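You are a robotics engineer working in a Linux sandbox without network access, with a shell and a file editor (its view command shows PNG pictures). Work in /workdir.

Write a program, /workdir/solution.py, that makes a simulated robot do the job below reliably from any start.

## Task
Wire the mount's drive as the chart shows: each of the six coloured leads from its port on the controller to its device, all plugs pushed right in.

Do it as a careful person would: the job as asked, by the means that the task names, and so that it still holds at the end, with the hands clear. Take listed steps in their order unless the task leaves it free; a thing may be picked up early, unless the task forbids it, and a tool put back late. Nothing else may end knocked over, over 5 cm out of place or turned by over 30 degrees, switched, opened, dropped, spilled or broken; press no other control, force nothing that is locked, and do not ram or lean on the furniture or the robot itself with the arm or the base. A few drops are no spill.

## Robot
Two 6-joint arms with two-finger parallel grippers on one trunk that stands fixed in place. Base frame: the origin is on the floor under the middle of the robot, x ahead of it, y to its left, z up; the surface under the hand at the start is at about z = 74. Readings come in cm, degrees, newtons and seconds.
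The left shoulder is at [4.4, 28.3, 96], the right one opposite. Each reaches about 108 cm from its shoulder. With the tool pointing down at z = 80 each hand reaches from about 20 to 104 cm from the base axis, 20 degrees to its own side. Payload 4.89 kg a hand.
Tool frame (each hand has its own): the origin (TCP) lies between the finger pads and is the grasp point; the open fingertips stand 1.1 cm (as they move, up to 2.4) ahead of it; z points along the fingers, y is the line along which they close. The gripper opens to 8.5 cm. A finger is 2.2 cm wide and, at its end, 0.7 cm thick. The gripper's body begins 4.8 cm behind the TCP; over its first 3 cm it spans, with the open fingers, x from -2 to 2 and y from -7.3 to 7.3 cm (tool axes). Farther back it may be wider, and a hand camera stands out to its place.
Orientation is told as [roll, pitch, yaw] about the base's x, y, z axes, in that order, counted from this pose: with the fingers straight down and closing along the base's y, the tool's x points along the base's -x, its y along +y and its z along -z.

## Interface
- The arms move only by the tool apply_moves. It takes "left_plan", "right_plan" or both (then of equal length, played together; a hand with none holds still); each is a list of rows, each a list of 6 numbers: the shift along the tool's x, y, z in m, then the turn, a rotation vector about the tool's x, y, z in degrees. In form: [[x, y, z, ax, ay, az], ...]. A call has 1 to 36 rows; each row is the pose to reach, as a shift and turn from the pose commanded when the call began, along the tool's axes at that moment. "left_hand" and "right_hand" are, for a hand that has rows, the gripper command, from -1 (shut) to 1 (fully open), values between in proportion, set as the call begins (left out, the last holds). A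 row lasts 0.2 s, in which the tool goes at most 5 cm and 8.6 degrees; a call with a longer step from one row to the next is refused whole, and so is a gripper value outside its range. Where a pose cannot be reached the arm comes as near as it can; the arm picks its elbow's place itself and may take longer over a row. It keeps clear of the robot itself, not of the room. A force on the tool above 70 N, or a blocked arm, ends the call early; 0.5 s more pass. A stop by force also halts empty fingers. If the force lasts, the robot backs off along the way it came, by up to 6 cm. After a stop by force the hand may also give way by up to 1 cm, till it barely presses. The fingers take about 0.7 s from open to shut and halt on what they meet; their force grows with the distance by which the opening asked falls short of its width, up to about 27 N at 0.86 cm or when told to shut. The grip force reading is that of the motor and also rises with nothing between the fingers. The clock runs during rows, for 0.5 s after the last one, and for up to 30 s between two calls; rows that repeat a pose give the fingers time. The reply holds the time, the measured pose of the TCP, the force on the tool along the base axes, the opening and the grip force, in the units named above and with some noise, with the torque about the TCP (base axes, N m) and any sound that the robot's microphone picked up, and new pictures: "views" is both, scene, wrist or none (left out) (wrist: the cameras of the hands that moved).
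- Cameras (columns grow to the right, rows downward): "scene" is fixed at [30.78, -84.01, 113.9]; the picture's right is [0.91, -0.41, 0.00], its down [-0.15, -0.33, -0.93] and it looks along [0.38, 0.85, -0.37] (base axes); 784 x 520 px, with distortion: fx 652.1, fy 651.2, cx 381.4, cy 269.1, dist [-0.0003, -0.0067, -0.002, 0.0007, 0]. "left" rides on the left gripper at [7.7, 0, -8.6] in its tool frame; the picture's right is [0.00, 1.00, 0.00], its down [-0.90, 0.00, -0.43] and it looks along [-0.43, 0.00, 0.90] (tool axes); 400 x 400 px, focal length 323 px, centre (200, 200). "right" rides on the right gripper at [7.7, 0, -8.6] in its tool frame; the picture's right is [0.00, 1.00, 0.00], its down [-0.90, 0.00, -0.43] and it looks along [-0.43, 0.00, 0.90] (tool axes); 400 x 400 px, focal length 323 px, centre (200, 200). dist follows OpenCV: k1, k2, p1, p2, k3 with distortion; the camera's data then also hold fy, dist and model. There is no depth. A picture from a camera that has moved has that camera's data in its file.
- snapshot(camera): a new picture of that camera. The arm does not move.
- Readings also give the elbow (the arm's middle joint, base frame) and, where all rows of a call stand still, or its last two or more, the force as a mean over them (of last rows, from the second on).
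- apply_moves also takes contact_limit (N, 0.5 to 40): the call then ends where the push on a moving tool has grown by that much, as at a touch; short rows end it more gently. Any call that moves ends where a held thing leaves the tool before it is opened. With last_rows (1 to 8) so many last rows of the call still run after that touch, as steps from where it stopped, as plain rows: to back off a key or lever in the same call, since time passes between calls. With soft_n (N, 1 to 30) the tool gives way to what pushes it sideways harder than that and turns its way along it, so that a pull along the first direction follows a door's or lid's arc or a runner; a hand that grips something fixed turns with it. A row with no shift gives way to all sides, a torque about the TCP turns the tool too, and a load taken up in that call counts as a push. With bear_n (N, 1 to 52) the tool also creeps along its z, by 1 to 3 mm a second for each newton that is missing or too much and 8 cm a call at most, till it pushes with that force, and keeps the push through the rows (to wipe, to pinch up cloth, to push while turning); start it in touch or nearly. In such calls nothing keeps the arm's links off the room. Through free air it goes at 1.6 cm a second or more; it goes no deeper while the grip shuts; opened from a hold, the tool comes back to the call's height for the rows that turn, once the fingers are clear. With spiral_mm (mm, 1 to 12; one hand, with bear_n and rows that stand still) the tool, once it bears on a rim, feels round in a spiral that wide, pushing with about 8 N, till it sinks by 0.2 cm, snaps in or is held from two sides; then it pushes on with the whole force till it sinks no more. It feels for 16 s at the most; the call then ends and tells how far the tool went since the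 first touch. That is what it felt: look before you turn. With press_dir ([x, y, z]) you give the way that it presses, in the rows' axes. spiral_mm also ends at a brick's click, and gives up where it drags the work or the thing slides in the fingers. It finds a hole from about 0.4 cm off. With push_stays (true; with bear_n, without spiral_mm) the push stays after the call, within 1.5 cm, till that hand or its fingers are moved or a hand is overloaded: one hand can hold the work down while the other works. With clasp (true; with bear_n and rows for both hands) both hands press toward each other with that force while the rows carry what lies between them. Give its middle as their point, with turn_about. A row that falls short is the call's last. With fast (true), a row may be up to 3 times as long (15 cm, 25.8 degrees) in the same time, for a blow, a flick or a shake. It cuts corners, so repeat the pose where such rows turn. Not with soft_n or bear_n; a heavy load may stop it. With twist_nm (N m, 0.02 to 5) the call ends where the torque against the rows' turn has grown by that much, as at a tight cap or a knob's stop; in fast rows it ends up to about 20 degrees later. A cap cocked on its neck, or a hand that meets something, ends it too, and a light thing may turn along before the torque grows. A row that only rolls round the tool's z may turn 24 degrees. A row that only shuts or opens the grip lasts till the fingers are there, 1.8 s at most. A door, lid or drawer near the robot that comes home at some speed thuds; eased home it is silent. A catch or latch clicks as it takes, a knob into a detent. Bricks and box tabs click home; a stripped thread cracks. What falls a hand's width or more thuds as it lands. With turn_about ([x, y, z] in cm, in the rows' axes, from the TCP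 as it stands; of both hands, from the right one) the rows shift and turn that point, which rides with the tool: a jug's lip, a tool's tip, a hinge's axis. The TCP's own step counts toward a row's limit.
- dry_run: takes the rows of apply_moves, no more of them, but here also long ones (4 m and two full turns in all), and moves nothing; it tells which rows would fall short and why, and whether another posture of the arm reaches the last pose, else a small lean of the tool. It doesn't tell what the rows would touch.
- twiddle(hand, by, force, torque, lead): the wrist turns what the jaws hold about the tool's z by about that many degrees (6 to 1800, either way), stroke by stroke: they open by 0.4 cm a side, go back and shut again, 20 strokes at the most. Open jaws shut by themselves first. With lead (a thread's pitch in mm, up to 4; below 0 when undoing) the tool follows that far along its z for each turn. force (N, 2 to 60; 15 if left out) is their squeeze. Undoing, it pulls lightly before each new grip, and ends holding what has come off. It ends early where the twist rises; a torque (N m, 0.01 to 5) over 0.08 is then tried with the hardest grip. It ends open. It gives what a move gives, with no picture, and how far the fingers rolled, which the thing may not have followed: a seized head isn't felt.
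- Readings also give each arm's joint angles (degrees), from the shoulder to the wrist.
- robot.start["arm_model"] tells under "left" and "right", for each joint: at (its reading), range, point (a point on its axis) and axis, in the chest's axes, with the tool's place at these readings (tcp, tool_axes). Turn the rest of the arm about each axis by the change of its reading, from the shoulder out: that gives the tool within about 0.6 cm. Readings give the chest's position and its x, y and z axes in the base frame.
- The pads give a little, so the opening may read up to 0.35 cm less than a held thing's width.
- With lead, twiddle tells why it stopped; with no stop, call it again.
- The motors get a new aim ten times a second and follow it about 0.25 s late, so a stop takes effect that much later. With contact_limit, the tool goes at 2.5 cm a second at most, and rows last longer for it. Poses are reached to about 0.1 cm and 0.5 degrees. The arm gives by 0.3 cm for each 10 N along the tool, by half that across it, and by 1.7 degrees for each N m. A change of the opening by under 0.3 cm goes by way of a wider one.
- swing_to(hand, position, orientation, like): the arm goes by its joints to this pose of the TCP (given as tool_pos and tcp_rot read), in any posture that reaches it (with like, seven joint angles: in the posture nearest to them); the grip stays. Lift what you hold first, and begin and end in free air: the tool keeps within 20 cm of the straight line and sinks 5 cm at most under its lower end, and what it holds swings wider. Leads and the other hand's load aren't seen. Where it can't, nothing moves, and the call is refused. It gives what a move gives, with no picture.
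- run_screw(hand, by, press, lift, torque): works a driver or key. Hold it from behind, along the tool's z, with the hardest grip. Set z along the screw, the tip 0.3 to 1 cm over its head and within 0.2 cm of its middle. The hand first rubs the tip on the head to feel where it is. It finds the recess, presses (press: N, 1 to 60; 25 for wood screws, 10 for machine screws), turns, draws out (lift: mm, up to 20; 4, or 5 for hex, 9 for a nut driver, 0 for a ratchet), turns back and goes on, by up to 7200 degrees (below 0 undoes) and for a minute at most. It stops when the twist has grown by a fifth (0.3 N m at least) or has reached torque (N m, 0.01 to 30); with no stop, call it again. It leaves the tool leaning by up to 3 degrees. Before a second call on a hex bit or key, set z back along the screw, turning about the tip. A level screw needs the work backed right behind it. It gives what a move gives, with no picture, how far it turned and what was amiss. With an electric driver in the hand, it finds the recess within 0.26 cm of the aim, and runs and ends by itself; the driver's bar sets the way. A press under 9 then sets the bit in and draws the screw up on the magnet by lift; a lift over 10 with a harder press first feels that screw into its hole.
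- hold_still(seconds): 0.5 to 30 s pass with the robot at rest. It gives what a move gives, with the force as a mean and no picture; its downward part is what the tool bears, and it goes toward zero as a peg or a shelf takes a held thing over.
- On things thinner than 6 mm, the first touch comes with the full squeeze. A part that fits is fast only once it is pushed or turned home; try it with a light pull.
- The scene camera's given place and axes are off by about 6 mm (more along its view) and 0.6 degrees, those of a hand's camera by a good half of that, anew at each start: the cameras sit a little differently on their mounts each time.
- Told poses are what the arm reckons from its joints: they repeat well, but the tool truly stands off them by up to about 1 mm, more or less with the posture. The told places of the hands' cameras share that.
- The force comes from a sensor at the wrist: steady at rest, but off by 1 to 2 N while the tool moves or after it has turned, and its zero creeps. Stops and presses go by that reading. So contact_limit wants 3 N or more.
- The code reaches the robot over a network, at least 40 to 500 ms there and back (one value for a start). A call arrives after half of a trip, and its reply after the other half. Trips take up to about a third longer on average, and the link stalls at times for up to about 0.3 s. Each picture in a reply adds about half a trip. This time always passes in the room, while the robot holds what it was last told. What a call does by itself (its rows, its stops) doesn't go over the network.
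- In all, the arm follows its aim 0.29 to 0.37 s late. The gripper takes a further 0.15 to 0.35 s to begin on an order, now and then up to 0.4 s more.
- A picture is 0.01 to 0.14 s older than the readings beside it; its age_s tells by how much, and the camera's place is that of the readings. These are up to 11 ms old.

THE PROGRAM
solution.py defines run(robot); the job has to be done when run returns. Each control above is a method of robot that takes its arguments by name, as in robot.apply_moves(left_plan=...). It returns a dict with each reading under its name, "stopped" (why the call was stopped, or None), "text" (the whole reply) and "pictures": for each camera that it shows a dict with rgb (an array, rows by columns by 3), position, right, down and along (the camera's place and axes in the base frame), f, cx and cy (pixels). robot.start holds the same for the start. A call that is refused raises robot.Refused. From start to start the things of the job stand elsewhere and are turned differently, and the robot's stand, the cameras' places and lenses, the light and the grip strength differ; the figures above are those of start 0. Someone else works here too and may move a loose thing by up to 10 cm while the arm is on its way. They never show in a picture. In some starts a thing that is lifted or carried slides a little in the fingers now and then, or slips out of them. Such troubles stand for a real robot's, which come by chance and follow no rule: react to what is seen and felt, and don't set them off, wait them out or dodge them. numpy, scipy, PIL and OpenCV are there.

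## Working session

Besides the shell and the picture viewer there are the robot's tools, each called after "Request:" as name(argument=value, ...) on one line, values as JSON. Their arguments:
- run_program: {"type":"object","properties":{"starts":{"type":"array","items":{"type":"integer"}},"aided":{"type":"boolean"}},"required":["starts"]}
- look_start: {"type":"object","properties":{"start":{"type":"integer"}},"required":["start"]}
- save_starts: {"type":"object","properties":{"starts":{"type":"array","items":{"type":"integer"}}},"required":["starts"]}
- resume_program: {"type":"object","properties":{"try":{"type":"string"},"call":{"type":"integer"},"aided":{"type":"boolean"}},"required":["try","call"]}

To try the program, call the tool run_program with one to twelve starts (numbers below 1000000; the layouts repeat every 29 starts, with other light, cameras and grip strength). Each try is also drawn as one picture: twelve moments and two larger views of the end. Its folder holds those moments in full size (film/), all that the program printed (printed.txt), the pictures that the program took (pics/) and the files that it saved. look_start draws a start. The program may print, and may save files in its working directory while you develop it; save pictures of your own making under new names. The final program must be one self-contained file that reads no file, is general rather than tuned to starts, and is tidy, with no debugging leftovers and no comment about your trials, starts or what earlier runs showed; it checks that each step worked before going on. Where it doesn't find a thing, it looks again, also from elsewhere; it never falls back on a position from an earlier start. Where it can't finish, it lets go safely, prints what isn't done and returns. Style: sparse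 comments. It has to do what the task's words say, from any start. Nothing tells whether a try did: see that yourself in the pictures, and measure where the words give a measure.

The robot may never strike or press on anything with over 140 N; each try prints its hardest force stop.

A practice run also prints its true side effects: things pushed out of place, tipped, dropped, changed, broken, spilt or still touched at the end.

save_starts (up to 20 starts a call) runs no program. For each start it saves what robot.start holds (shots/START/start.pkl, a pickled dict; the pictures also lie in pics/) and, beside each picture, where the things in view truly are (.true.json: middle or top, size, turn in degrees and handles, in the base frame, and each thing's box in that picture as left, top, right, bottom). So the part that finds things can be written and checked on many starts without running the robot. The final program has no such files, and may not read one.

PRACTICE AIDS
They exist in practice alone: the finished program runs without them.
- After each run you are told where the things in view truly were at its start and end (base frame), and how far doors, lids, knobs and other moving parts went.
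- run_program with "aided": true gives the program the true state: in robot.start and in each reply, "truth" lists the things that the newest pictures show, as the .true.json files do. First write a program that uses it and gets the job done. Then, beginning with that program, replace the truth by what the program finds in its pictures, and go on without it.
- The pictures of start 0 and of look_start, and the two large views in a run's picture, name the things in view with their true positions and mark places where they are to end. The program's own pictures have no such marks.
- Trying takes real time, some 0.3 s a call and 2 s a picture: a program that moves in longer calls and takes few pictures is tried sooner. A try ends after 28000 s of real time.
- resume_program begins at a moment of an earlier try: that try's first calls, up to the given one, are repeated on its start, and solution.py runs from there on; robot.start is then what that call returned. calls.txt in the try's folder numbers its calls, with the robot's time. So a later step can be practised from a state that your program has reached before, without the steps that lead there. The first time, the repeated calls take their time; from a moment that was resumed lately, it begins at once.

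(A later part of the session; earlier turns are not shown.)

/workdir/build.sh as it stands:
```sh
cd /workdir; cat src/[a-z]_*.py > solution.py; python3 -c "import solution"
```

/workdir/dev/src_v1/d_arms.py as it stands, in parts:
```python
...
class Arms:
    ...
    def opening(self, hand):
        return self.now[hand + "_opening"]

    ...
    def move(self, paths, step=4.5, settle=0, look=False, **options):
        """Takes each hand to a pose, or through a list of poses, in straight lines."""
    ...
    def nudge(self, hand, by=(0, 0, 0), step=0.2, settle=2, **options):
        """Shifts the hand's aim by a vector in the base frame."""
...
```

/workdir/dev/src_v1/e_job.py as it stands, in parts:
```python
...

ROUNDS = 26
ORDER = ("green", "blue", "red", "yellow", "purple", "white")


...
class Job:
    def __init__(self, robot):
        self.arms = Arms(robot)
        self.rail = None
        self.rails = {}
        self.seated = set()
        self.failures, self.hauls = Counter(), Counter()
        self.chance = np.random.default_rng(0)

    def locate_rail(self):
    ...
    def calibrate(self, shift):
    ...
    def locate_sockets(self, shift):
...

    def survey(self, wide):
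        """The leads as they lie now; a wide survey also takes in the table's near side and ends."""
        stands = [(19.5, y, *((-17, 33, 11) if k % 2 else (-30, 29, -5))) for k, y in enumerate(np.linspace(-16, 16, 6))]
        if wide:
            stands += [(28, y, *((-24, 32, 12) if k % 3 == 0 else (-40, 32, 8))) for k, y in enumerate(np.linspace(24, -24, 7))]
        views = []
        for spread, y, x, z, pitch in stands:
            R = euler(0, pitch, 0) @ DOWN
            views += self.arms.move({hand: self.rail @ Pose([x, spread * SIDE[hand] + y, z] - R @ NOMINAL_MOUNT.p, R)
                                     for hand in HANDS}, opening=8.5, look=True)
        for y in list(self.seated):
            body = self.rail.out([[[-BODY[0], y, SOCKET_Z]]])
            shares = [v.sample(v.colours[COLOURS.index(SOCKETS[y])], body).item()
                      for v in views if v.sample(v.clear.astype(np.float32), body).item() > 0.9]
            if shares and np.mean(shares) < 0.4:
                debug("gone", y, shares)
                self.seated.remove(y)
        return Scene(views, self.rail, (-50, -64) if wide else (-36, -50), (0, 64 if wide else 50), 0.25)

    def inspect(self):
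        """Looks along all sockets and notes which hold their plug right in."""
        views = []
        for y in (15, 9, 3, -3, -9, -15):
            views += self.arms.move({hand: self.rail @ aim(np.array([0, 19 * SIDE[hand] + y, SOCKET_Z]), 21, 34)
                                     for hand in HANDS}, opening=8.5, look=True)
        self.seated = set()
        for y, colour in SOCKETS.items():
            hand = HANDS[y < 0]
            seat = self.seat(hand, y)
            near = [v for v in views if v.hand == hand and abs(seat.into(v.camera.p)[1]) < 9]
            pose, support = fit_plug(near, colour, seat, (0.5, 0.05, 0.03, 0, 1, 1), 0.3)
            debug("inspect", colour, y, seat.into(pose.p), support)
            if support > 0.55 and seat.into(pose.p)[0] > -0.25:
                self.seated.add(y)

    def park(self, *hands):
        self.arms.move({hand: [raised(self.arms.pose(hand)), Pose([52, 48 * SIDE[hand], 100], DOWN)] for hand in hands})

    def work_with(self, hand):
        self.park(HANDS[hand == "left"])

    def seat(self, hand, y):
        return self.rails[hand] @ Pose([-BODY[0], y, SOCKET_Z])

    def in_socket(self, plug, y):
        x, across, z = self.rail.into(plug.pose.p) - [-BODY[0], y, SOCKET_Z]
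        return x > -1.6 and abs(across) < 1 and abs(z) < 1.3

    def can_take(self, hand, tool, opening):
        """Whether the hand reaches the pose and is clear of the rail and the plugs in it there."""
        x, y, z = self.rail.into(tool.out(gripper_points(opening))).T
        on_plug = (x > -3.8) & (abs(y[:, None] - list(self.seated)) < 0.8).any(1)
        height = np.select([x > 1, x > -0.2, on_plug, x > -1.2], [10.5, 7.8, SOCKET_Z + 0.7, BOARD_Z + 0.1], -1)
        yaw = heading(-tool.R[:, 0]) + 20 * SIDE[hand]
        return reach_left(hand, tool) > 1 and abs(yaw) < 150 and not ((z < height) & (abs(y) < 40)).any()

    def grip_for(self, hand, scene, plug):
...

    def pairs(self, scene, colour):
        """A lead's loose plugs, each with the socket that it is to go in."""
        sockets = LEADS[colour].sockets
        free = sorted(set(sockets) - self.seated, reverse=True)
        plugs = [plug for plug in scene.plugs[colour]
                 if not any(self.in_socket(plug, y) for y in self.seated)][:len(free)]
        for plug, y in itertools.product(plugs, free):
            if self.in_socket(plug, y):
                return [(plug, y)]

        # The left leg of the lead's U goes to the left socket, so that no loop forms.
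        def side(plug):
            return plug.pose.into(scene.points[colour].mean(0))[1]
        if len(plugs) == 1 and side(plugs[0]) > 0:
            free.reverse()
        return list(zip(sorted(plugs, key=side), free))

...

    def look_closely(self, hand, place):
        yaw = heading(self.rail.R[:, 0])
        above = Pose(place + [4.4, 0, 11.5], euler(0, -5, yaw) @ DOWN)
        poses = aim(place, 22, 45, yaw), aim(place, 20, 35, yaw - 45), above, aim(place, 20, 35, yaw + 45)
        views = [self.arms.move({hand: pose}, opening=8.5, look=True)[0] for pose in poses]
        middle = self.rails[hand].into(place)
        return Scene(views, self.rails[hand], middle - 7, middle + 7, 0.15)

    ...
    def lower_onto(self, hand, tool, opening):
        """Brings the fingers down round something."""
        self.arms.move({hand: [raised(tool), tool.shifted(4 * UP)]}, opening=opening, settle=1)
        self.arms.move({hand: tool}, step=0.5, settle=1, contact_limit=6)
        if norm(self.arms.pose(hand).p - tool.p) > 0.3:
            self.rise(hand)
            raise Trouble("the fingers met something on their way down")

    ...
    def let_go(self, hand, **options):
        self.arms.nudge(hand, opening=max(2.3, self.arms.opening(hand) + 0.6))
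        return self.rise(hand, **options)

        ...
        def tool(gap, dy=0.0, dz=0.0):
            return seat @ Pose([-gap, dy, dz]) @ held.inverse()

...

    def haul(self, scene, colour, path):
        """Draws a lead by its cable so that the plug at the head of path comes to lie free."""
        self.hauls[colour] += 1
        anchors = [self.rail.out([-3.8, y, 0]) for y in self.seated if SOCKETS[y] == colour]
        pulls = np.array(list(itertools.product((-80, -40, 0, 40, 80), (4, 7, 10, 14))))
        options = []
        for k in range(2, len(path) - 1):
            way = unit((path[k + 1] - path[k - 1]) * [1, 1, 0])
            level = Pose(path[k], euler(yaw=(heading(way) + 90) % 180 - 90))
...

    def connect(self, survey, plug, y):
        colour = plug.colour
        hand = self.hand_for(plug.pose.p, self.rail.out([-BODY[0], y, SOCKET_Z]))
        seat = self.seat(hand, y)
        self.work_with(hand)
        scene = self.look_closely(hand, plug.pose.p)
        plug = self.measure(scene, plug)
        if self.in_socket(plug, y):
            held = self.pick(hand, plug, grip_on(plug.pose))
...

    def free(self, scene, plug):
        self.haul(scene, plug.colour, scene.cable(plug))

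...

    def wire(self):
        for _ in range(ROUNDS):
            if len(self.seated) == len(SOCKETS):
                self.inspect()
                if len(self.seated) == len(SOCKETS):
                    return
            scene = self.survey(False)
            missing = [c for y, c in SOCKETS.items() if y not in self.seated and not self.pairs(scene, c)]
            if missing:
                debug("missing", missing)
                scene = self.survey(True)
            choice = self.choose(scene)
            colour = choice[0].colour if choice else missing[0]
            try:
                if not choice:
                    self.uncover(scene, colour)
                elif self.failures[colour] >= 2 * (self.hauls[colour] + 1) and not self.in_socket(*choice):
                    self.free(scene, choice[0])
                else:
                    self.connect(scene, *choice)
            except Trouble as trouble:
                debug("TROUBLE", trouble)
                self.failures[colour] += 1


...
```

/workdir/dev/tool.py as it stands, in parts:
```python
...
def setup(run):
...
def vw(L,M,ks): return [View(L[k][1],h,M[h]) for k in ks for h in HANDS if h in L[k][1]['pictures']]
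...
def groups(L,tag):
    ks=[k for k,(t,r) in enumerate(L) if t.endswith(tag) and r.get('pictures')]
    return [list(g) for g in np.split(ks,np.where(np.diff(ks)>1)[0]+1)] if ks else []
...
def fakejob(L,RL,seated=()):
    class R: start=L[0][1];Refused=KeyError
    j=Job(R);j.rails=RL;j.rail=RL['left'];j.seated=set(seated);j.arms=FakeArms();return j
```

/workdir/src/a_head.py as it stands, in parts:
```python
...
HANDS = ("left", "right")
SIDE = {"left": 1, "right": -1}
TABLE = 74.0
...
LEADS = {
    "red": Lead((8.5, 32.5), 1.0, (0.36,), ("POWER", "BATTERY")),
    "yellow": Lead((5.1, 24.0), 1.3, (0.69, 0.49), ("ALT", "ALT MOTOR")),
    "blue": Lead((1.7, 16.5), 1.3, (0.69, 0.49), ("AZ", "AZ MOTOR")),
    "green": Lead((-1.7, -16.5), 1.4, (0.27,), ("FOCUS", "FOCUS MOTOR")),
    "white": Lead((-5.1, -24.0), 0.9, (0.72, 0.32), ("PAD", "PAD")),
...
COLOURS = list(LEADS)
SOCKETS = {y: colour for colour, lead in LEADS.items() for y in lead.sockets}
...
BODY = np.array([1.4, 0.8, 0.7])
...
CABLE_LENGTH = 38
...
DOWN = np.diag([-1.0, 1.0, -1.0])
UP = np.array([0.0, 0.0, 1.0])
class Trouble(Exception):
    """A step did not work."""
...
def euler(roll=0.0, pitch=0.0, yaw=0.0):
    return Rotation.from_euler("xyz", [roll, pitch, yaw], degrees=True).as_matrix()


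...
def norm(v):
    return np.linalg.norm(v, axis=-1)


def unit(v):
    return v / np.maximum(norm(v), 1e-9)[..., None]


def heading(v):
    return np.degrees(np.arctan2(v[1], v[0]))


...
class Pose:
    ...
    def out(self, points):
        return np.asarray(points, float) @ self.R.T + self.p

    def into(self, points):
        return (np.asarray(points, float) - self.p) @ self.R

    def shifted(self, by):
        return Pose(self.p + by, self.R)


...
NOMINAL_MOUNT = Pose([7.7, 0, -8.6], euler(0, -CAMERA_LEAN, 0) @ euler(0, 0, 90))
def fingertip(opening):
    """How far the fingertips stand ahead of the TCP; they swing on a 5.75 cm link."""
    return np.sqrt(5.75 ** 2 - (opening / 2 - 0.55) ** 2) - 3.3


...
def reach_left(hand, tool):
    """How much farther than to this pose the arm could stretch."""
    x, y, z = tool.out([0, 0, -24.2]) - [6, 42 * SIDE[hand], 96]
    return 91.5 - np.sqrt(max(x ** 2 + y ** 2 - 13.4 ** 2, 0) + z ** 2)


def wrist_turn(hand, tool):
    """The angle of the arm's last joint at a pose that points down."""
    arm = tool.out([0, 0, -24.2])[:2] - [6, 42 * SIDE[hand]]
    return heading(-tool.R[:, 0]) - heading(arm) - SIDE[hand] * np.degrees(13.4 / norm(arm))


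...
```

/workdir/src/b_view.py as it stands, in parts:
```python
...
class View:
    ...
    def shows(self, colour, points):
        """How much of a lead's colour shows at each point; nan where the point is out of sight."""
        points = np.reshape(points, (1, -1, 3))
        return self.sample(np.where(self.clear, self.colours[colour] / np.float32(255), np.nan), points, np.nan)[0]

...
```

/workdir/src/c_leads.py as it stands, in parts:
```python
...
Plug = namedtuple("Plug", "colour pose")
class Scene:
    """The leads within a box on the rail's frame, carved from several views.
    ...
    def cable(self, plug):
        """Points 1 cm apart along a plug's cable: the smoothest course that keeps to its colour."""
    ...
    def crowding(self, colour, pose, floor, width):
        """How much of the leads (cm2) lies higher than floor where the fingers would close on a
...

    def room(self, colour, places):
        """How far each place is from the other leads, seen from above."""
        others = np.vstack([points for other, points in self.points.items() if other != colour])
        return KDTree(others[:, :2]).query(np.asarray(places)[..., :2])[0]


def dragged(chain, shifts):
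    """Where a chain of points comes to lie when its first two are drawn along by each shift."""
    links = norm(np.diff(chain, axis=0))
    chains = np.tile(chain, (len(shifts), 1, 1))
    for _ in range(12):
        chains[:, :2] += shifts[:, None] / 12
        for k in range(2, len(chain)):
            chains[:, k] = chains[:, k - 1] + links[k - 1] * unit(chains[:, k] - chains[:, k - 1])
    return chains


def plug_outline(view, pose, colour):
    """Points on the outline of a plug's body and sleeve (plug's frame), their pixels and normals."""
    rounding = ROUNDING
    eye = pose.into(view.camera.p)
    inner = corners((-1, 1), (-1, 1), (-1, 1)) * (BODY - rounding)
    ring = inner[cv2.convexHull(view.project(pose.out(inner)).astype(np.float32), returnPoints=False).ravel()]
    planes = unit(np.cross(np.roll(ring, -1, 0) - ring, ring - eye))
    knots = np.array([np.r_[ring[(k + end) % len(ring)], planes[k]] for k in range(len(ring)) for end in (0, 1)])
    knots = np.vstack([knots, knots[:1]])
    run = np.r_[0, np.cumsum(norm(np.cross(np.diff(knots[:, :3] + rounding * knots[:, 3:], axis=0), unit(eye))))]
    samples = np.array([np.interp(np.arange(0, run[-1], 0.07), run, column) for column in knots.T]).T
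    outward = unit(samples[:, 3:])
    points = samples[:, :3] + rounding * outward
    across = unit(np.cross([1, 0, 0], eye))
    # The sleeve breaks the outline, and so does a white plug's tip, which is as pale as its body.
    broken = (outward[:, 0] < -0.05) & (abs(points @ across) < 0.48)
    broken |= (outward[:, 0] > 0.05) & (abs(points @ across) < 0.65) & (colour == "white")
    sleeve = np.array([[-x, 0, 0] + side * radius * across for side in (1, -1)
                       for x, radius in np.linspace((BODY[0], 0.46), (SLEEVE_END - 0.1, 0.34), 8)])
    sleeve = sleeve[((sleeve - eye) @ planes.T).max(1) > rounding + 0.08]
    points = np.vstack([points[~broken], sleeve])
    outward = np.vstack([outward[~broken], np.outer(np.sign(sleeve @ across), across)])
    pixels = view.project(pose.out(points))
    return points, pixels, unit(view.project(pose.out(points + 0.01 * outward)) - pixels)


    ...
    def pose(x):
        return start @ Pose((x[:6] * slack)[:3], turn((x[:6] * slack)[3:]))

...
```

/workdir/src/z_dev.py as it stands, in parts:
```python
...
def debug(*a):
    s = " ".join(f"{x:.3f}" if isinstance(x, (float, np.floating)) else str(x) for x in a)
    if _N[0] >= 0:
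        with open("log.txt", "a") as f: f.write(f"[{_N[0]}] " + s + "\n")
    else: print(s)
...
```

```bash
cd /workdir; python3 - <<'E'
import re
s=open('src/c_leads.py').read()
a=s.index('def dragged');b=s.index('def plug_outline')
s=s[:a]+'''def bends_left(path):
    """Whether a cable runs round to the left, seen from above."""
    x, y, _ = (path - path[0]).T
    return x[:-1] @ y[1:] > y[:-1] @ x[1:]


'''+s[b:]
open('src/c_leads.py','w').write(s)
s=open('src/e_job.py').read()
s=s.replace('''ROUNDS = 26
ORDER = ("green", "blue", "red", "yellow", "purple", "white")
''','''ROUNDS = 45

# Leads wait side by side in lanes, behind the loops of those that are plugged in.
LANES = (-43.5, -31, -18.5, -6, 6, 18.5, 31, 43.5)
LANE_FRONT, LANE_BACK = -19, -42
# The hand's course in laying a cable down: ahead of its goal and above it, in hanging lengths.
LAYING = np.array([(1.08, 0, 1.02), (0.62, 0, 0.8), (0.28, 0, 0.46), (0.04, 0, 0.04)])
''')
a=s.index('    def survey');b=s.index('    def inspect')
s=s[:a]+'''    def survey(self):
        """The leads as they lie now. No two surveys in a row look from the same places."""
        self.surveys += 1
        views = []
        for k, y in enumerate(np.linspace(-21, 21, 8)[::SIDE[self.hand]], self.surveys):
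            x, z, pitch = ((-17, 33, 11), (-32, 34, 8), (-44, 32, 2))[k % 3]
            R = euler(0, pitch, 0) @ DOWN
            views += self.arms.move({hand: self.rail @ Pose([x, 24 * SIDE[hand] + y, z] - R @ NOMINAL_MOUNT.p, R)
                                     for hand in HANDS}, opening=8.5, look=True)
        for y in list(self.seated):
            shares = np.array([v.shows(SOCKETS[y], self.seat(v.hand, y).p) for v in views])
            if (shares < 0.3).sum() > 2 * (shares > 0.3).sum():
                debug("gone", y, shares.ravel())
                self.seated.remove(y)
        return Scene(views, self.rail, (-50, -54), (0, 54), 0.25)

'''+s[b:]
s=s.replace('''        self.failures, self.hauls = Counter(), Counter()
''','''        self.hand, self.surveys = "left", 0
        self.failures, self.layings = Counter(), Counter()
''')
s=s.replace('''        self.park(HANDS[hand == "left"])
''','''        self.hand = hand
        self.park(HANDS[hand == "left"])
''')
s=s.replace('''        yaw = heading(-tool.R[:, 0]) + 20 * SIDE[hand]
        return reach_left(hand, tool) > 1 and abs(yaw) < 150 and not ((z < height) & (abs(y) < 40)).any()
''','''        return (reach_left(hand, tool) > 1 and abs(wrist_turn(hand, tool)) < 165 and abs(heading(-tool.R[:, 0])) < 165
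                and not ((z < height) & (abs(y) < 40)).any())
''')
a=s.index('    def pairs');b=s.index('    def look_closely')
s=s[:a]+'''    def loose_plugs(self, scene, colour):
        sockets = set(LEADS[colour].sockets)
        return [plug for plug in scene.plugs[colour]
                if not any(self.in_socket(plug, y) for y in sockets & self.seated)][:len(sockets - self.seated)]

    def begun(self, scene, colour):
        """Whether one of a lead's plugs is in its socket, right in or not."""
        return any(y in self.seated or any(self.in_socket(plug, y) for plug in scene.plugs[colour])
                   for y in LEADS[colour].sockets)

    def course(self, scene, colour):
        """A lead's cable from a loose end, as far as it can be followed."""
        paths = [scene.cable(plug) for plug in self.loose_plugs(scene, colour)]
        paths = paths or [scene.cable(Plug(colour, self.seat(self.hand, y)))[::-1]
                          for y in self.seated if SOCKETS[y] == colour]
        return max(paths, key=len, default=np.zeros((0, 3)))

    def next_plug(self, scene, colour):
        """The plug of a lead to do next, and its socket."""
        right, left = sorted(LEADS[colour].sockets)
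        free = [y for y in (left, right) if y not in self.seated]
        plugs = self.loose_plugs(scene, colour)
        for plug, y in itertools.product(plugs, free):
            if self.in_socket(plug, y) or len(free) == 1:
                return plug, y
        # The left leg of the lead's U goes to the left socket, so that no loop forms, and the
        # first plug moves away from the second, so that its cable does not cover that.
        options = []
        for plug in plugs:
            y, outward = (left, 1) if bends_left(np.vstack([plug.pose.p, scene.cable(plug)])) else (right, -1)
            spread = outward * (y - self.rail.into(plug.pose.p)[1]) - 6
            options.append((max(spread, -3 * spread), plug, y))
        if not options:
            raise Trouble(f"no {colour} plug was found")
        return min(options, key=lambda option: option[0])[1:]

    def lies_ready(self, scene, colour, path):
        """Whether a lead lies by itself behind the loops, with its plugs free and facing forward."""
        plugs = [plug.pose for plug in self.loose_plugs(scene, colour)]
        return (len(plugs) == 2 and len(path) > 10 and scene.room(colour, path).min() > 0.3
                and all(self.rail.into(plug.p)[0] < LANE_FRONT and plug.R[0, 0] > 0
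                        and scene.crowding(colour, plug, 0, BODY[1]) < 0.5 for plug in plugs))

    def plan_laying(self, scene, unready=None):
        """The first step of the cheapest way to have all loose leads lie ready, each near its
        sockets: a colour and a lane, or None if nothing needs moving."""
        paths = {colour: self.course(scene, colour) for colour in COLOURS if not self.begun(scene, colour)}
        paths = {colour: path for colour, path in paths.items() if len(path) > 5}
        points = {colour: self.rail.into(scene.points[colour]) for colour in paths}

        def detour(colour, y):
            return ((y - np.mean(LEADS[colour].sockets)) / 10) ** 2

        staying = {colour: detour(colour, points[colour][:, 1].mean())
                   if colour != unready and self.lies_ready(scene, colour, path) else 40 for colour, path in paths.items()}
        in_lane = {(colour, lane): 12 * min(np.sum((p[:, 0] < LANE_FRONT) & (abs(p[:, 1] - lane) < 5)) / 20, 1)
                   for colour, p in points.items() for lane in LANES}
        in_way = {(a, b): scene.hindrance(a, paths[b]) for a, b in itertools.permutations(paths, 2)}

        @lru_cache(None)
        def cheapest(unmoved, lanes):
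            options = [(sum(staying[colour] for colour in unmoved), None)]
            for colour, lane in itertools.product(sorted(unmoved), sorted(lanes)):
                others = unmoved - {colour}
                cost = 4 + 10 * self.layings[colour] + sum(in_lane[c, lane] + in_way[c, colour] for c in others)
                options.append((cost + detour(colour, lane) + cheapest(others, lanes - {lane})[0], (colour, lane)))
            return min(options, key=lambda option: option[0])

        u, l, seq = frozenset(paths), frozenset(LANES), []  # DEV
        while cheapest(u, l)[1]: c, y = cheapest(u, l)[1]; seq.append(f"{c}>{y}"); u, l = u - {c}, l - {y}  # DEV
        debug("plan", cheapest(frozenset(paths), frozenset(LANES))[0], *seq, {c[0]: round(v, 1) for c, v in staying.items()}, {a[0] + b[0]: round(v, 1) for (a, b), v in in_way.items() if v > 0.1})
        return cheapest(frozenset(paths), frozenset(LANES))[1]

    def holds(self, scene, colour, path, best):
        """Places to take a cable by, near its point number best and clear of other leads, the
        best first: each point's number, and a level pose there with x along the path."""
        options = []
        for k in range(2, len(path) - 1):
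            hold = Pose(path[k], euler(yaw=heading(path[k + 1] - path[k - 1])))
            luck = 0.3 * self.failures[colour] * self.chance.random()
            options.append((3 * scene.crowding(colour, hold, 0, 0.6) + 0.1 * abs(k - best) ** 1.5 + luck, k, hold))
        return [option[1:] for option in sorted(options)]

    def lay(self, colour, hold, goal, hanging, anchor=None, tether=0):
        """Takes a cable at hold, lifts it till its end hangs free and lays it so that the held
        point comes to goal. hanging: from there to where the plugs are to lie.
        Gives False if no hand can do that."""
        length = norm(hanging)
        frame = Pose(goal.p, euler(yaw=heading(hanging)))
        course = frame.out(np.vstack([length * LAYING + [3, 0, 0], [0, 0, 0]]))
        top = course[0, 2] + 6
        x, y, _ = self.rail.into(hold.p)
        course = np.vstack([hold.p + 2 * UP, self.rail.out([min(x + 0.4 * length, -14), y, top - TABLE]),
                            [*course[0, :2], top], course])
        if anchor is not None:
            course = anchor + unit(course - anchor) * np.minimum(norm(course - anchor), tether)[:, None]
        options = []
        for hand, flip in itertools.product(HANDS, (0, 180)):
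            start, end = (pose.R @ euler(yaw=flip) @ DOWN for pose in (hold, goal))
            tools = [Pose([*hold.p[:2], max(hold.p[2] - 0.7, TABLE + 0.05)], start)]
            tools += [Pose(p, start if k < 2 else end) for k, p in enumerate(course)]
            tools = [tool.shifted(fingertip(1) * UP) for tool in tools]
            turns = [wrist_turn(hand, tool) for tool in tools]
            if np.ptp(turns) < 175 and all(self.can_take(hand, tool, 2.0) for tool in tools):
                options.append((0.1 * max(map(abs, turns)) - min(reach_left(hand, tool) for tool in tools), hand, tools))
        if not options:
            return False
        _, hand, tools = min(options, key=lambda option: option[0])
        debug("lay", colour, hand, self.rail.into([hold.p, goal.p]).round(1).tolist(), heading(-tools[0].R[:, 0]), heading(-tools[-1].R[:, 0]))
        self.work_with(hand)
        self.lower_onto(hand, tools[0], 2.0)
        try:
            for path, options in ((None, {}), (tools[1:3], dict(contact_limit=8)), (tools[3:4], {}), (tools[4:], {})):
                if path:
                    self.arms.move({hand: path}, step=1.5, settle=2, look=True, **options)  # DEV look
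                else:
                    self.arms.nudge(hand, opening=0, look=True)  # DEV look
                debug("cable", self.arms.opening(hand))
                if not 0.12 < self.arms.opening(hand) < 0.6:
                    raise Trouble(f"the {colour} cable is not in the fingers")
                if self.arms.now["stopped"]:
                    self.arms.move({hand: tools[1]}, step=1.5)
                    raise Trouble(f"the {colour} lead is caught")
            self.layings[colour] += 1
        finally:
            self.let_go(hand)
        return True

    def lay_in_lane(self, scene, colour, lane):
        path = self.course(scene, colour)
        goal = self.rail @ Pose([LANE_BACK, lane, 0.4], euler(yaw=-90 if bends_left(path) else 90))
        for k, hold in self.holds(scene, colour, path, CABLE_LENGTH // 2):
            if self.lay(colour, hold, goal, (max(k, CABLE_LENGTH - k) + 4) * self.rail.R[:, 0]):
                return
        raise Trouble(f"the {colour} lead is out of reach")

'''+s[b:]
a=s.index('    def haul');b=s.index('    def connect')
s=s[:a]+s[b:]
a=s.index('    def free(self')
s=s[:a]+'''    def wire(self):
        for _ in range(10):
            scene = self.survey()
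            debug("plugs", "; ".join(f"{c[0]} " + " ".join(f"{self.rail.into(p.pose.p)[:2].round(0)}{heading(p.pose.R[:, 0]):.0f}" for p in scene.plugs[c]) for c in COLOURS))
            step = self.plan_laying(scene)
            if not step:
                break
            try:
                self.lay_in_lane(scene, *step)
            except Trouble as trouble:
                debug("TROUBLE", trouble)
                self.failures[step[0]] += 1


def run(robot):
    job = Job(robot)
    job.locate_rail()
    job.calibrate(0)
    job.locate_sockets(0)
    job.wire()
'''
open('src/e_job.py','w').write(s)
s=open('src/c_leads.py').read()
s=s.replace('''    def room(self''','''    def hindrance(self, colour, path):
        """How much a lead hinders lifting another by the middle: by lying on it or near its middle."""
        fine = np.linspace(path[:-1], path[1:], 4, endpoint=False)
        shares = np.array([view.shows(colour, fine) for view in self.views])
        covered = np.nansum(shares, 0) / np.maximum(np.isfinite(shares).sum(0), 1)
        gap = norm(self.points[colour] - path[min(CABLE_LENGTH // 2, len(path) - 1)]).min()
        return min(np.sum(covered ** 2), 4) + max(3 - gap, 0)

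    def room(self''')
open('src/c_leads.py','w').write(s)
E
sh build.sh; cd dev; cat > t_plan.py <<'E'
from tool import *
for run in sys.argv[1:]:
    L,M,RL=setup(run);g=groups(L,'survey')[0]
    sc=Scene(vw(L,M,g),RL['left'],(-50,-54),(0,54),.25)
    j=fakejob(L,RL);j.arms.now={'stopped':None};t0=time.time();st=j.plan_laying(sc);print(run,time.time()-t0);j.lay_in_lane(sc,*st)
E
python3 t_plan.py 008_start0 009_start{9,17,19,21} | grep -v cable
```

```text
plan 34.699 purple>-18.5 red>43.5 blue>18.5 green>-6 white>-31 yellow>6 {'r': 40, 'y': 40, 'b': 40, 'g': 40, 'w': 40, 'p': 40} {'ry': 1.4, 'bw': 0.7, 'bp': 1.0, 'pb': 2.3}
008_start0 0.7198224067687988
lay purple right [[-29.1, -10.2, 0.2], [-42.0, -18.5, 0.4]] 88.000 90.101
plan 36.264 blue>-6 green>6 purple>-18.5 white>-31 yellow>31 red>18.5 {'r': 40, 'y': 40, 'b': 40, 'g': 40, 'w': 40, 'p': 40} {'yr': 3.9, 'bw': 0.2, 'bp': 4, 'pb': 2.2}
009_start9 0.7646791934967041
lay blue right [[-28.7, -9.5, 0.6], [-42.0, -6.0, 0.4]] 70.000 89.951
plan 33.575 red>43.5 blue>6 white>-6 purple>-31 green>-18.5 yellow>18.5 {'r': 40, 'y': 40, 'b': 40, 'g': 40, 'w': 40, 'p': 40} {'rg': 5.9, 'bw': 0.1, 'gr': 1.3, 'wp': 2.3}
009_start17 0.7610101699829102
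lay red left [[-30.7, 12.5, 0.2], [-42.0, 43.5, 0.4]] -64.000 -89.980
plan 31.684 red>31 blue>18.5 purple>-18.5 green>-6 white>-31 yellow>6 {'r': 40, 'y': 40, 'b': 40, 'g': 40, 'w': 40, 'p': 40} {'rg': 0.3, 'bw': 1.0, 'bp': 3.0, 'pb': 2.1}
009_start19 0.7945742607116699
lay red left [[-29.4, 7.8, 0.2], [-42.0, 31.0, 0.4]] 20.000 -89.975
plan 34.286 purple>-43.5 red>31 yellow>18.5 green>-18.5 blue>6 white>-6 {'r': 40, 'y': 40, 'b': 40, 'g': 40, 'w': 40, 'p': 40} {'ry': 3.2, 'rg': 3.2, 'yr': 2.0}
009_start21 0.7712256908416748
lay purple right [[-30.0, -24.6, 0.7], [-42.0, -43.5, 0.4]] -88.000 -90.094
```

Request:
run_program(starts=[9,17,21,24,5,10], aided=true)

```text
start 9: the program ran to its end; ended at 523 s after 163 calls; force stops 0; side effects: none; picture: runs/010_start9/film.png
truly, at the start (base frame, cm): red lead middle [58.3, 13.9, 75.6]; red plug middle [68.7, 18.4, 74.7], turned -97.0 degrees; red plug middle [67.9, 12.0, 74.7], turned -97.0 degrees; yellow lead middle [49.3, 18.7, 74.3]; yellow plug middle [61.2, 19.4, 74.7], turned -102.0 degrees; yellow plug middle [59.8, 13.1, 74.7], turned -103.0 degrees; blue lead middle [58.3, -15.5, 74.4]; blue plug middle [70.0, -11.8, 74.7], turned -88.0 degrees; blue plug middle [69.4, -18.1, 74.7], turned -86.0 degrees; green lead middle [62.0, -0.1, 74.3]; green plug middle [73.3, 4.0, 74.7], turned -85.0 degrees; green plug middle [73.8, -2.4, 74.7], turned -85.0 degrees; white lead middle [61.0, -41.2, 74.3]; white plug middle [71.7, -36.5, 74.7], turned -82.0 degrees; white plug middle [72.6, -42.9, 74.7], turned -82.0 degrees; purple lead middle [59.3, -22.7, 74.4]
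truly, at the end (base frame, cm): red lead middle [43.7, 12.8, 75.4]; red plug middle [52.7, 17.5, 74.7], turned -97.0 degrees; red plug middle [54.9, 10.9, 74.7], turned -100.0 degrees; yellow lead middle [44.6, 25.2, 74.3]; yellow plug middle [55.4, 29.8, 74.7], turned -91.0 degrees; yellow plug middle [56.7, 21.7, 74.7], turned -88.0 degrees; blue lead middle [44.7, -11.8, 74.3]; blue plug middle [55.3, -7.7, 74.7], turned -91.0 degrees; blue plug middle [56.9, -14.7, 74.7], turned -88.0 degrees; green lead middle [44.8, 0.0, 74.3]; green plug middle [56.1, 3.9, 74.7], turned -91.0 degrees; green plug middle [56.4, -3.6, 74.7], turned -89.0 degrees; white lead middle [44.8, -24.7, 74.3]; white plug middle [56.3, -21.5, 74.7], turned -93.0 degrees; white plug middle [55.8, -28.7, 74.7], turned -89.0 degrees; purple lead middle [45.0, -36.4, 74.3]

start 17: the program ran to its end; ended at 447 s after 134 calls; force stops 0; side effects: none; picture: runs/010_start17/film.png
truly, at the start (base frame, cm): red lead middle [56.0, 9.5, 74.5]; red plug middle [65.4, 16.7, 74.8], turned -67.0 degrees; red plug middle [67.6, 10.2, 74.7], turned -71.0 degrees; yellow lead middle [60.9, 28.2, 74.3]; yellow plug middle [72.7, 29.9, 74.7], turned -97.0 degrees; yellow plug middle [71.9, 23.6, 74.7], turned -97.0 degrees; blue lead middle [63.4, -12.9, 74.3]; blue plug middle [74.4, -8.4, 74.7], turned -83.0 degrees; blue plug middle [75.2, -14.7, 74.7], turned -83.0 degrees; green lead middle [63.2, 10.1, 74.4]; green plug middle [75.0, 11.2, 74.7], turned -98.0 degrees; green plug middle [74.1, 4.9, 74.7], turned -97.0 degrees; white lead middle [51.1, -36.8, 74.3]; white plug middle [61.4, -31.2, 74.7], turned -77.0 degrees; white plug middle [62.8, -37.5, 74.7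], turned -77.0 degrees; purple lead middle [57.0, -28.2, 74.3]
truly, at the end (base frame, cm): red plug middle [55.8, 33.3, 74.7], turned -89.0 degrees; yellow lead middle [60.9, 28.5, 74.3]; yellow plug middle [72.7, 29.9, 74.7], turned -97.0 degrees; yellow plug middle [71.9, 23.6, 74.7], turned -101.0 degrees; blue lead middle [44.7, 0.3, 74.3]; blue plug middle [55.8, 4.3, 74.7], turned -92.0 degrees; blue plug middle [56.4, -3.6, 74.7], turned -89.0 degrees; green lead middle [65.8, 35.4, 76.2]; green plug middle [61.5, 25.5, 75.2], turned 80.0 degrees; green plug middle [64.4, 23.4, 75.0], turned -101.0 degrees; white lead middle [45.1, -11.9, 74.3]; white plug middle [56.5, -8.5, 74.7], turned -92.0 degrees; white plug middle [56.1, -15.5, 74.7], turned -88.0 degrees; purple lead middle [44.8, -37.1, 74.3]; purple plug middle [56.2, -33.0, 74.7], turned -88.0 degrees; purple plug middle [56.1, -41.4, 74.7], turned -83.0 degrees

start 21: the program ran to its end; ended at 640 s after 179 calls; force stops 0; side effects: none; picture: runs/010_start21/film.png
truly, at the start (base frame, cm): red lead middle [52.5, 4.9, 74.4]; red plug middle [64.4, 4.0, 74.8], turned -116.0 degrees; red plug middle [62.2, -0.6, 74.7], turned -99.0 degrees; yellow lead middle [62.8, 11.5, 74.4]; yellow plug middle [72.2, 19.1, 74.7], turned -69.0 degrees; yellow plug middle [74.4, 13.1, 74.7], turned -68.0 degrees; blue lead middle [60.6, -14.3, 74.3]; blue plug middle [71.8, -10.2, 74.7], turned -85.0 degrees; blue plug middle [72.3, -16.6, 74.7], turned -85.0 degrees; green lead middle [58.6, -1.0, 74.3]; green plug middle [70.5, 0.0, 74.7], turned -101.0 degrees; green plug middle [69.3, -6.4, 74.7], turned -101.0 degrees; white lead middle [54.6, -38.8, 74.3];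 white plug middle [65.4, -34.2, 74.7], turned -83.0 degrees; white plug middle [66.2, -40.5, 74.7], turned -83.0 degrees; purple lead middle [57.2, -28.6, 74.3]
truly, at the end (base frame, cm): red lead middle [44.5, 25.3, 74.3]; red plug middle [55.3, 29.6, 74.7], turned -93.0 degrees; red plug middle [55.9, 21.0, 74.7], turned -89.0 degrees; yellow lead middle [44.6, 12.8, 74.5]; yellow plug middle [57.3, 10.1, 74.7], turned 95.0 degrees; yellow plug middle [54.6, 17.8, 74.7], turned 88.0 degrees; blue lead middle [44.4, 0.0, 74.3]; blue plug middle [55.9, 3.5, 74.7], turned -94.0 degrees; blue plug middle [55.7, -4.1, 74.7], turned -87.0 degrees; green lead middle [44.9, -24.7, 74.3]; green plug middle [56.7, -21.5, 74.7], turned -93.0 degrees; green plug middle [56.0, -28.8, 74.7], turned -89.0 degrees; white lead middle [44.9, -11.8, 74.3]; white plug middle [56.2, -8.3, 74.7], turned -91.0 degrees; white plug middle [56.2, -15.2, 74.7], turned -88.0 degrees; purple lead middle [44.7, -49.8, 74.3]

start 24: the program ran to its end; ended at 420 s after 129 calls; force stops 0; side effects: none; picture: runs/010_start24/film.png
truly, at the start (base frame, cm): red lead middle [65.8, 15.3, 74.3]; red plug middle [77.4, 17.1, 74.7], turned -97.0 degrees; red plug middle [76.6, 10.7, 74.7], turned -97.0 degrees; yellow lead middle [65.4, 25.6, 74.3]; yellow plug middle [77.1, 27.8, 74.7], turned -95.0 degrees; yellow plug middle [76.6, 21.4, 74.7], turned -95.0 degrees; blue lead middle [61.3, -15.0, 74.3]; blue plug middle [71.1, -8.2, 74.7], turned -73.0 degrees; blue plug middle [73.0, -14.2, 74.7], turned -68.0 degrees; green lead middle [68.3, -8.8, 74.4]; green plug middle [75.8, 0.1, 74.7], turned -59.0 degrees; green plug middle [79.9, -5.1, 74.7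], turned -56.0 degrees; white lead middle [62.5, -33.2, 74.3]; white plug middle [74.2, -32.4, 74.7], turned -102.0 degrees; white plug middle [72.9, -38.6, 74.7], turned -102.0 degrees; purple lead middle [66.8, -17.5, 74.5]
truly, at the end (base frame, cm): red lead middle [49.7, 25.3, 74.3]; red plug middle [60.4, 29.4, 74.7], turned -91.0 degrees; red plug middle [61.3, 21.9, 74.7], turned -88.0 degrees; yellow lead middle [49.8, 0.2, 74.3]; yellow plug middle [60.9, 4.5, 74.7], turned -91.0 degrees; yellow plug middle [61.5, -3.5, 74.7], turned -88.0 degrees; blue lead middle [49.6, 12.7, 74.3]; blue plug middle [60.5, 16.3, 74.7], turned -91.0 degrees; blue plug middle [61.6, 9.5, 74.7], turned -89.0 degrees; green lead middle [49.9, -12.0, 74.3]; green plug middle [61.8, -8.7, 74.7], turned -91.0 degrees; green plug middle [60.9, -16.0, 74.7], turned -89.0 degrees; white lead middle [49.9, -24.5, 74.3]; white plug middle [61.4, -21.6, 74.7], turned -93.0 degrees; white plug middle [60.9, -28.0, 74.7], turned -88.0 degrees; purple lead middle [50.3, -38.8, 74.4]

start 5: the program ran to its end; ended at 248 s after 98 calls; force stops 0; side effects: none; picture: runs/010_start5/film.png
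truly, at the start (base frame, cm): red lead middle [65.6, 9.9, 74.4]; red plug middle [76.8, 13.1, 74.7], turned -91.0 degrees; red plug middle [76.8, 6.7, 74.7], turned -91.0 degrees; yellow lead middle [58.1, 16.0, 74.3]; yellow plug middle [69.6, 18.9, 74.7], turned -91.0 degrees; yellow plug middle [69.5, 12.5, 74.7], turned -91.0 degrees; blue lead middle [65.5, -15.5, 74.8]; blue plug middle [75.2, -9.2, 74.7], turned -69.0 degrees; blue plug middle [77.4, -15.2, 74.7], turned -69.0 degrees; green lead middle [64.8, 0.0, 74.3]; green plug middle [76.6, 2.0, 74.7], turned -96.0 degrees; green plug middle [75.9, -4.4, 74.7], turned -96.0 degrees; white lead middle [62.4, -38.8, 74.3]; white plug middle [73.0, -33.8, 74.7], turned -81.0 degrees; white plug middle [74.0, -40.1, 74.7], turned -81.0 degrees; purple lead middle [57.2, -15.6, 74.3]
truly, at the end (base frame, cm): red lead middle [65.6, 9.9, 74.4]; red plug middle [76.8, 13.1, 74.7], turned -91.0 degrees; red plug middle [76.8, 6.7, 74.7], turned -91.0 degrees; yellow lead middle [58.1, 16.0, 74.3]; yellow plug middle [69.6, 18.9, 74.7], turned -91.0 degrees; yellow plug middle [69.5, 12.5, 74.7], turned -91.0 degrees; blue lead middle [65.5, -15.5, 74.8]; blue plug middle [75.2, -9.2, 74.7], turned -69.0 degrees; blue plug middle [77.4, -15.2, 74.7], turned -69.0 degrees; green lead middle [64.8, 0.0, 74.3]; green plug middle [76.6, 2.0, 74.7], turned -96.0 degrees; green plug middle [75.9, -4.4, 74.7], turned -96.0 degrees; white lead middle [62.4, -38.8, 74.3]; white plug middle [73.0, -33.8, 74.7], turned -81.0 degrees; white plug middle [74.0, -40.1, 74.7], turned -81.0 degrees; purple lead middle [57.2, -15.6, 74.3]

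start 10: the program ran to its end; ended at 409 s after 129 calls; force stops 0; side effects: none; picture: runs/010_start10/film.png
truly, at the start (base frame, cm): red lead middle [57.4, 11.0, 74.4]; red plug middle [68.3, 12.9, 74.7], turned -101.0 degrees; red plug middle [69.0, 7.1, 74.7], turned -96.0 degrees; yellow lead middle [61.3, 19.5, 74.4]; yellow plug middle [69.5, 28.0, 74.7], turned -57.0 degrees; yellow plug middle [72.9, 22.6, 74.7], turned -61.0 degrees; blue lead middle [57.5, -12.9, 74.3]; blue plug middle [69.3, -11.4, 74.7], turned -99.0 degrees; blue plug middle [68.4, -17.7, 74.7], turned -98.0 degrees; green lead middle [55.8, 0.8, 74.3]; green plug middle [67.7, 0.9, 74.7], turned -105.0 degrees; green plug middle [66.1, -5.3, 74.7], turned -105.0 degrees; white lead middle [48.0, -28.7, 74.3]; white plug middle [59.4, -25.8, 74.7], turned -92.0 degrees; white plug middle [59.2, -32.2, 74.7], turned -92.0 degrees; purple lead middle [63.2, -27.6, 74.3]
truly, at the end (base frame, cm): red lead middle [44.8, 15.5, 74.4]; red plug middle [54.1, 19.2, 74.7], turned -84.0 degrees; red plug middle [57.6, 15.4, 74.7], turned -89.0 degrees; yellow lead middle [44.8, 25.2, 74.3]; yellow plug middle [54.8, 30.5, 74.7], turned -89.0 degrees; yellow plug middle [57.5, 22.3, 74.7], turned -88.0 degrees; blue lead middle [44.5, -11.8, 74.3]; blue plug middle [55.8, -7.9, 74.7], turned -91.0 degrees; blue plug middle [56.0, -15.8, 74.7], turned -89.0 degrees; green lead middle [44.7, -0.1, 74.3]; green plug middle [56.2, 3.8, 74.7], turned -91.0 degrees; green plug middle [56.2, -3.8, 74.7], turned -88.0 degrees; white lead middle [44.7, -36.8, 74.3]; white plug middle [56.2, -33.5, 74.7], turned -93.0 degrees; white plug middle [55.7, -41.0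, 74.7], turned -89.0 degrees; purple lead middle [44.9, -25.1, 74.3]
```

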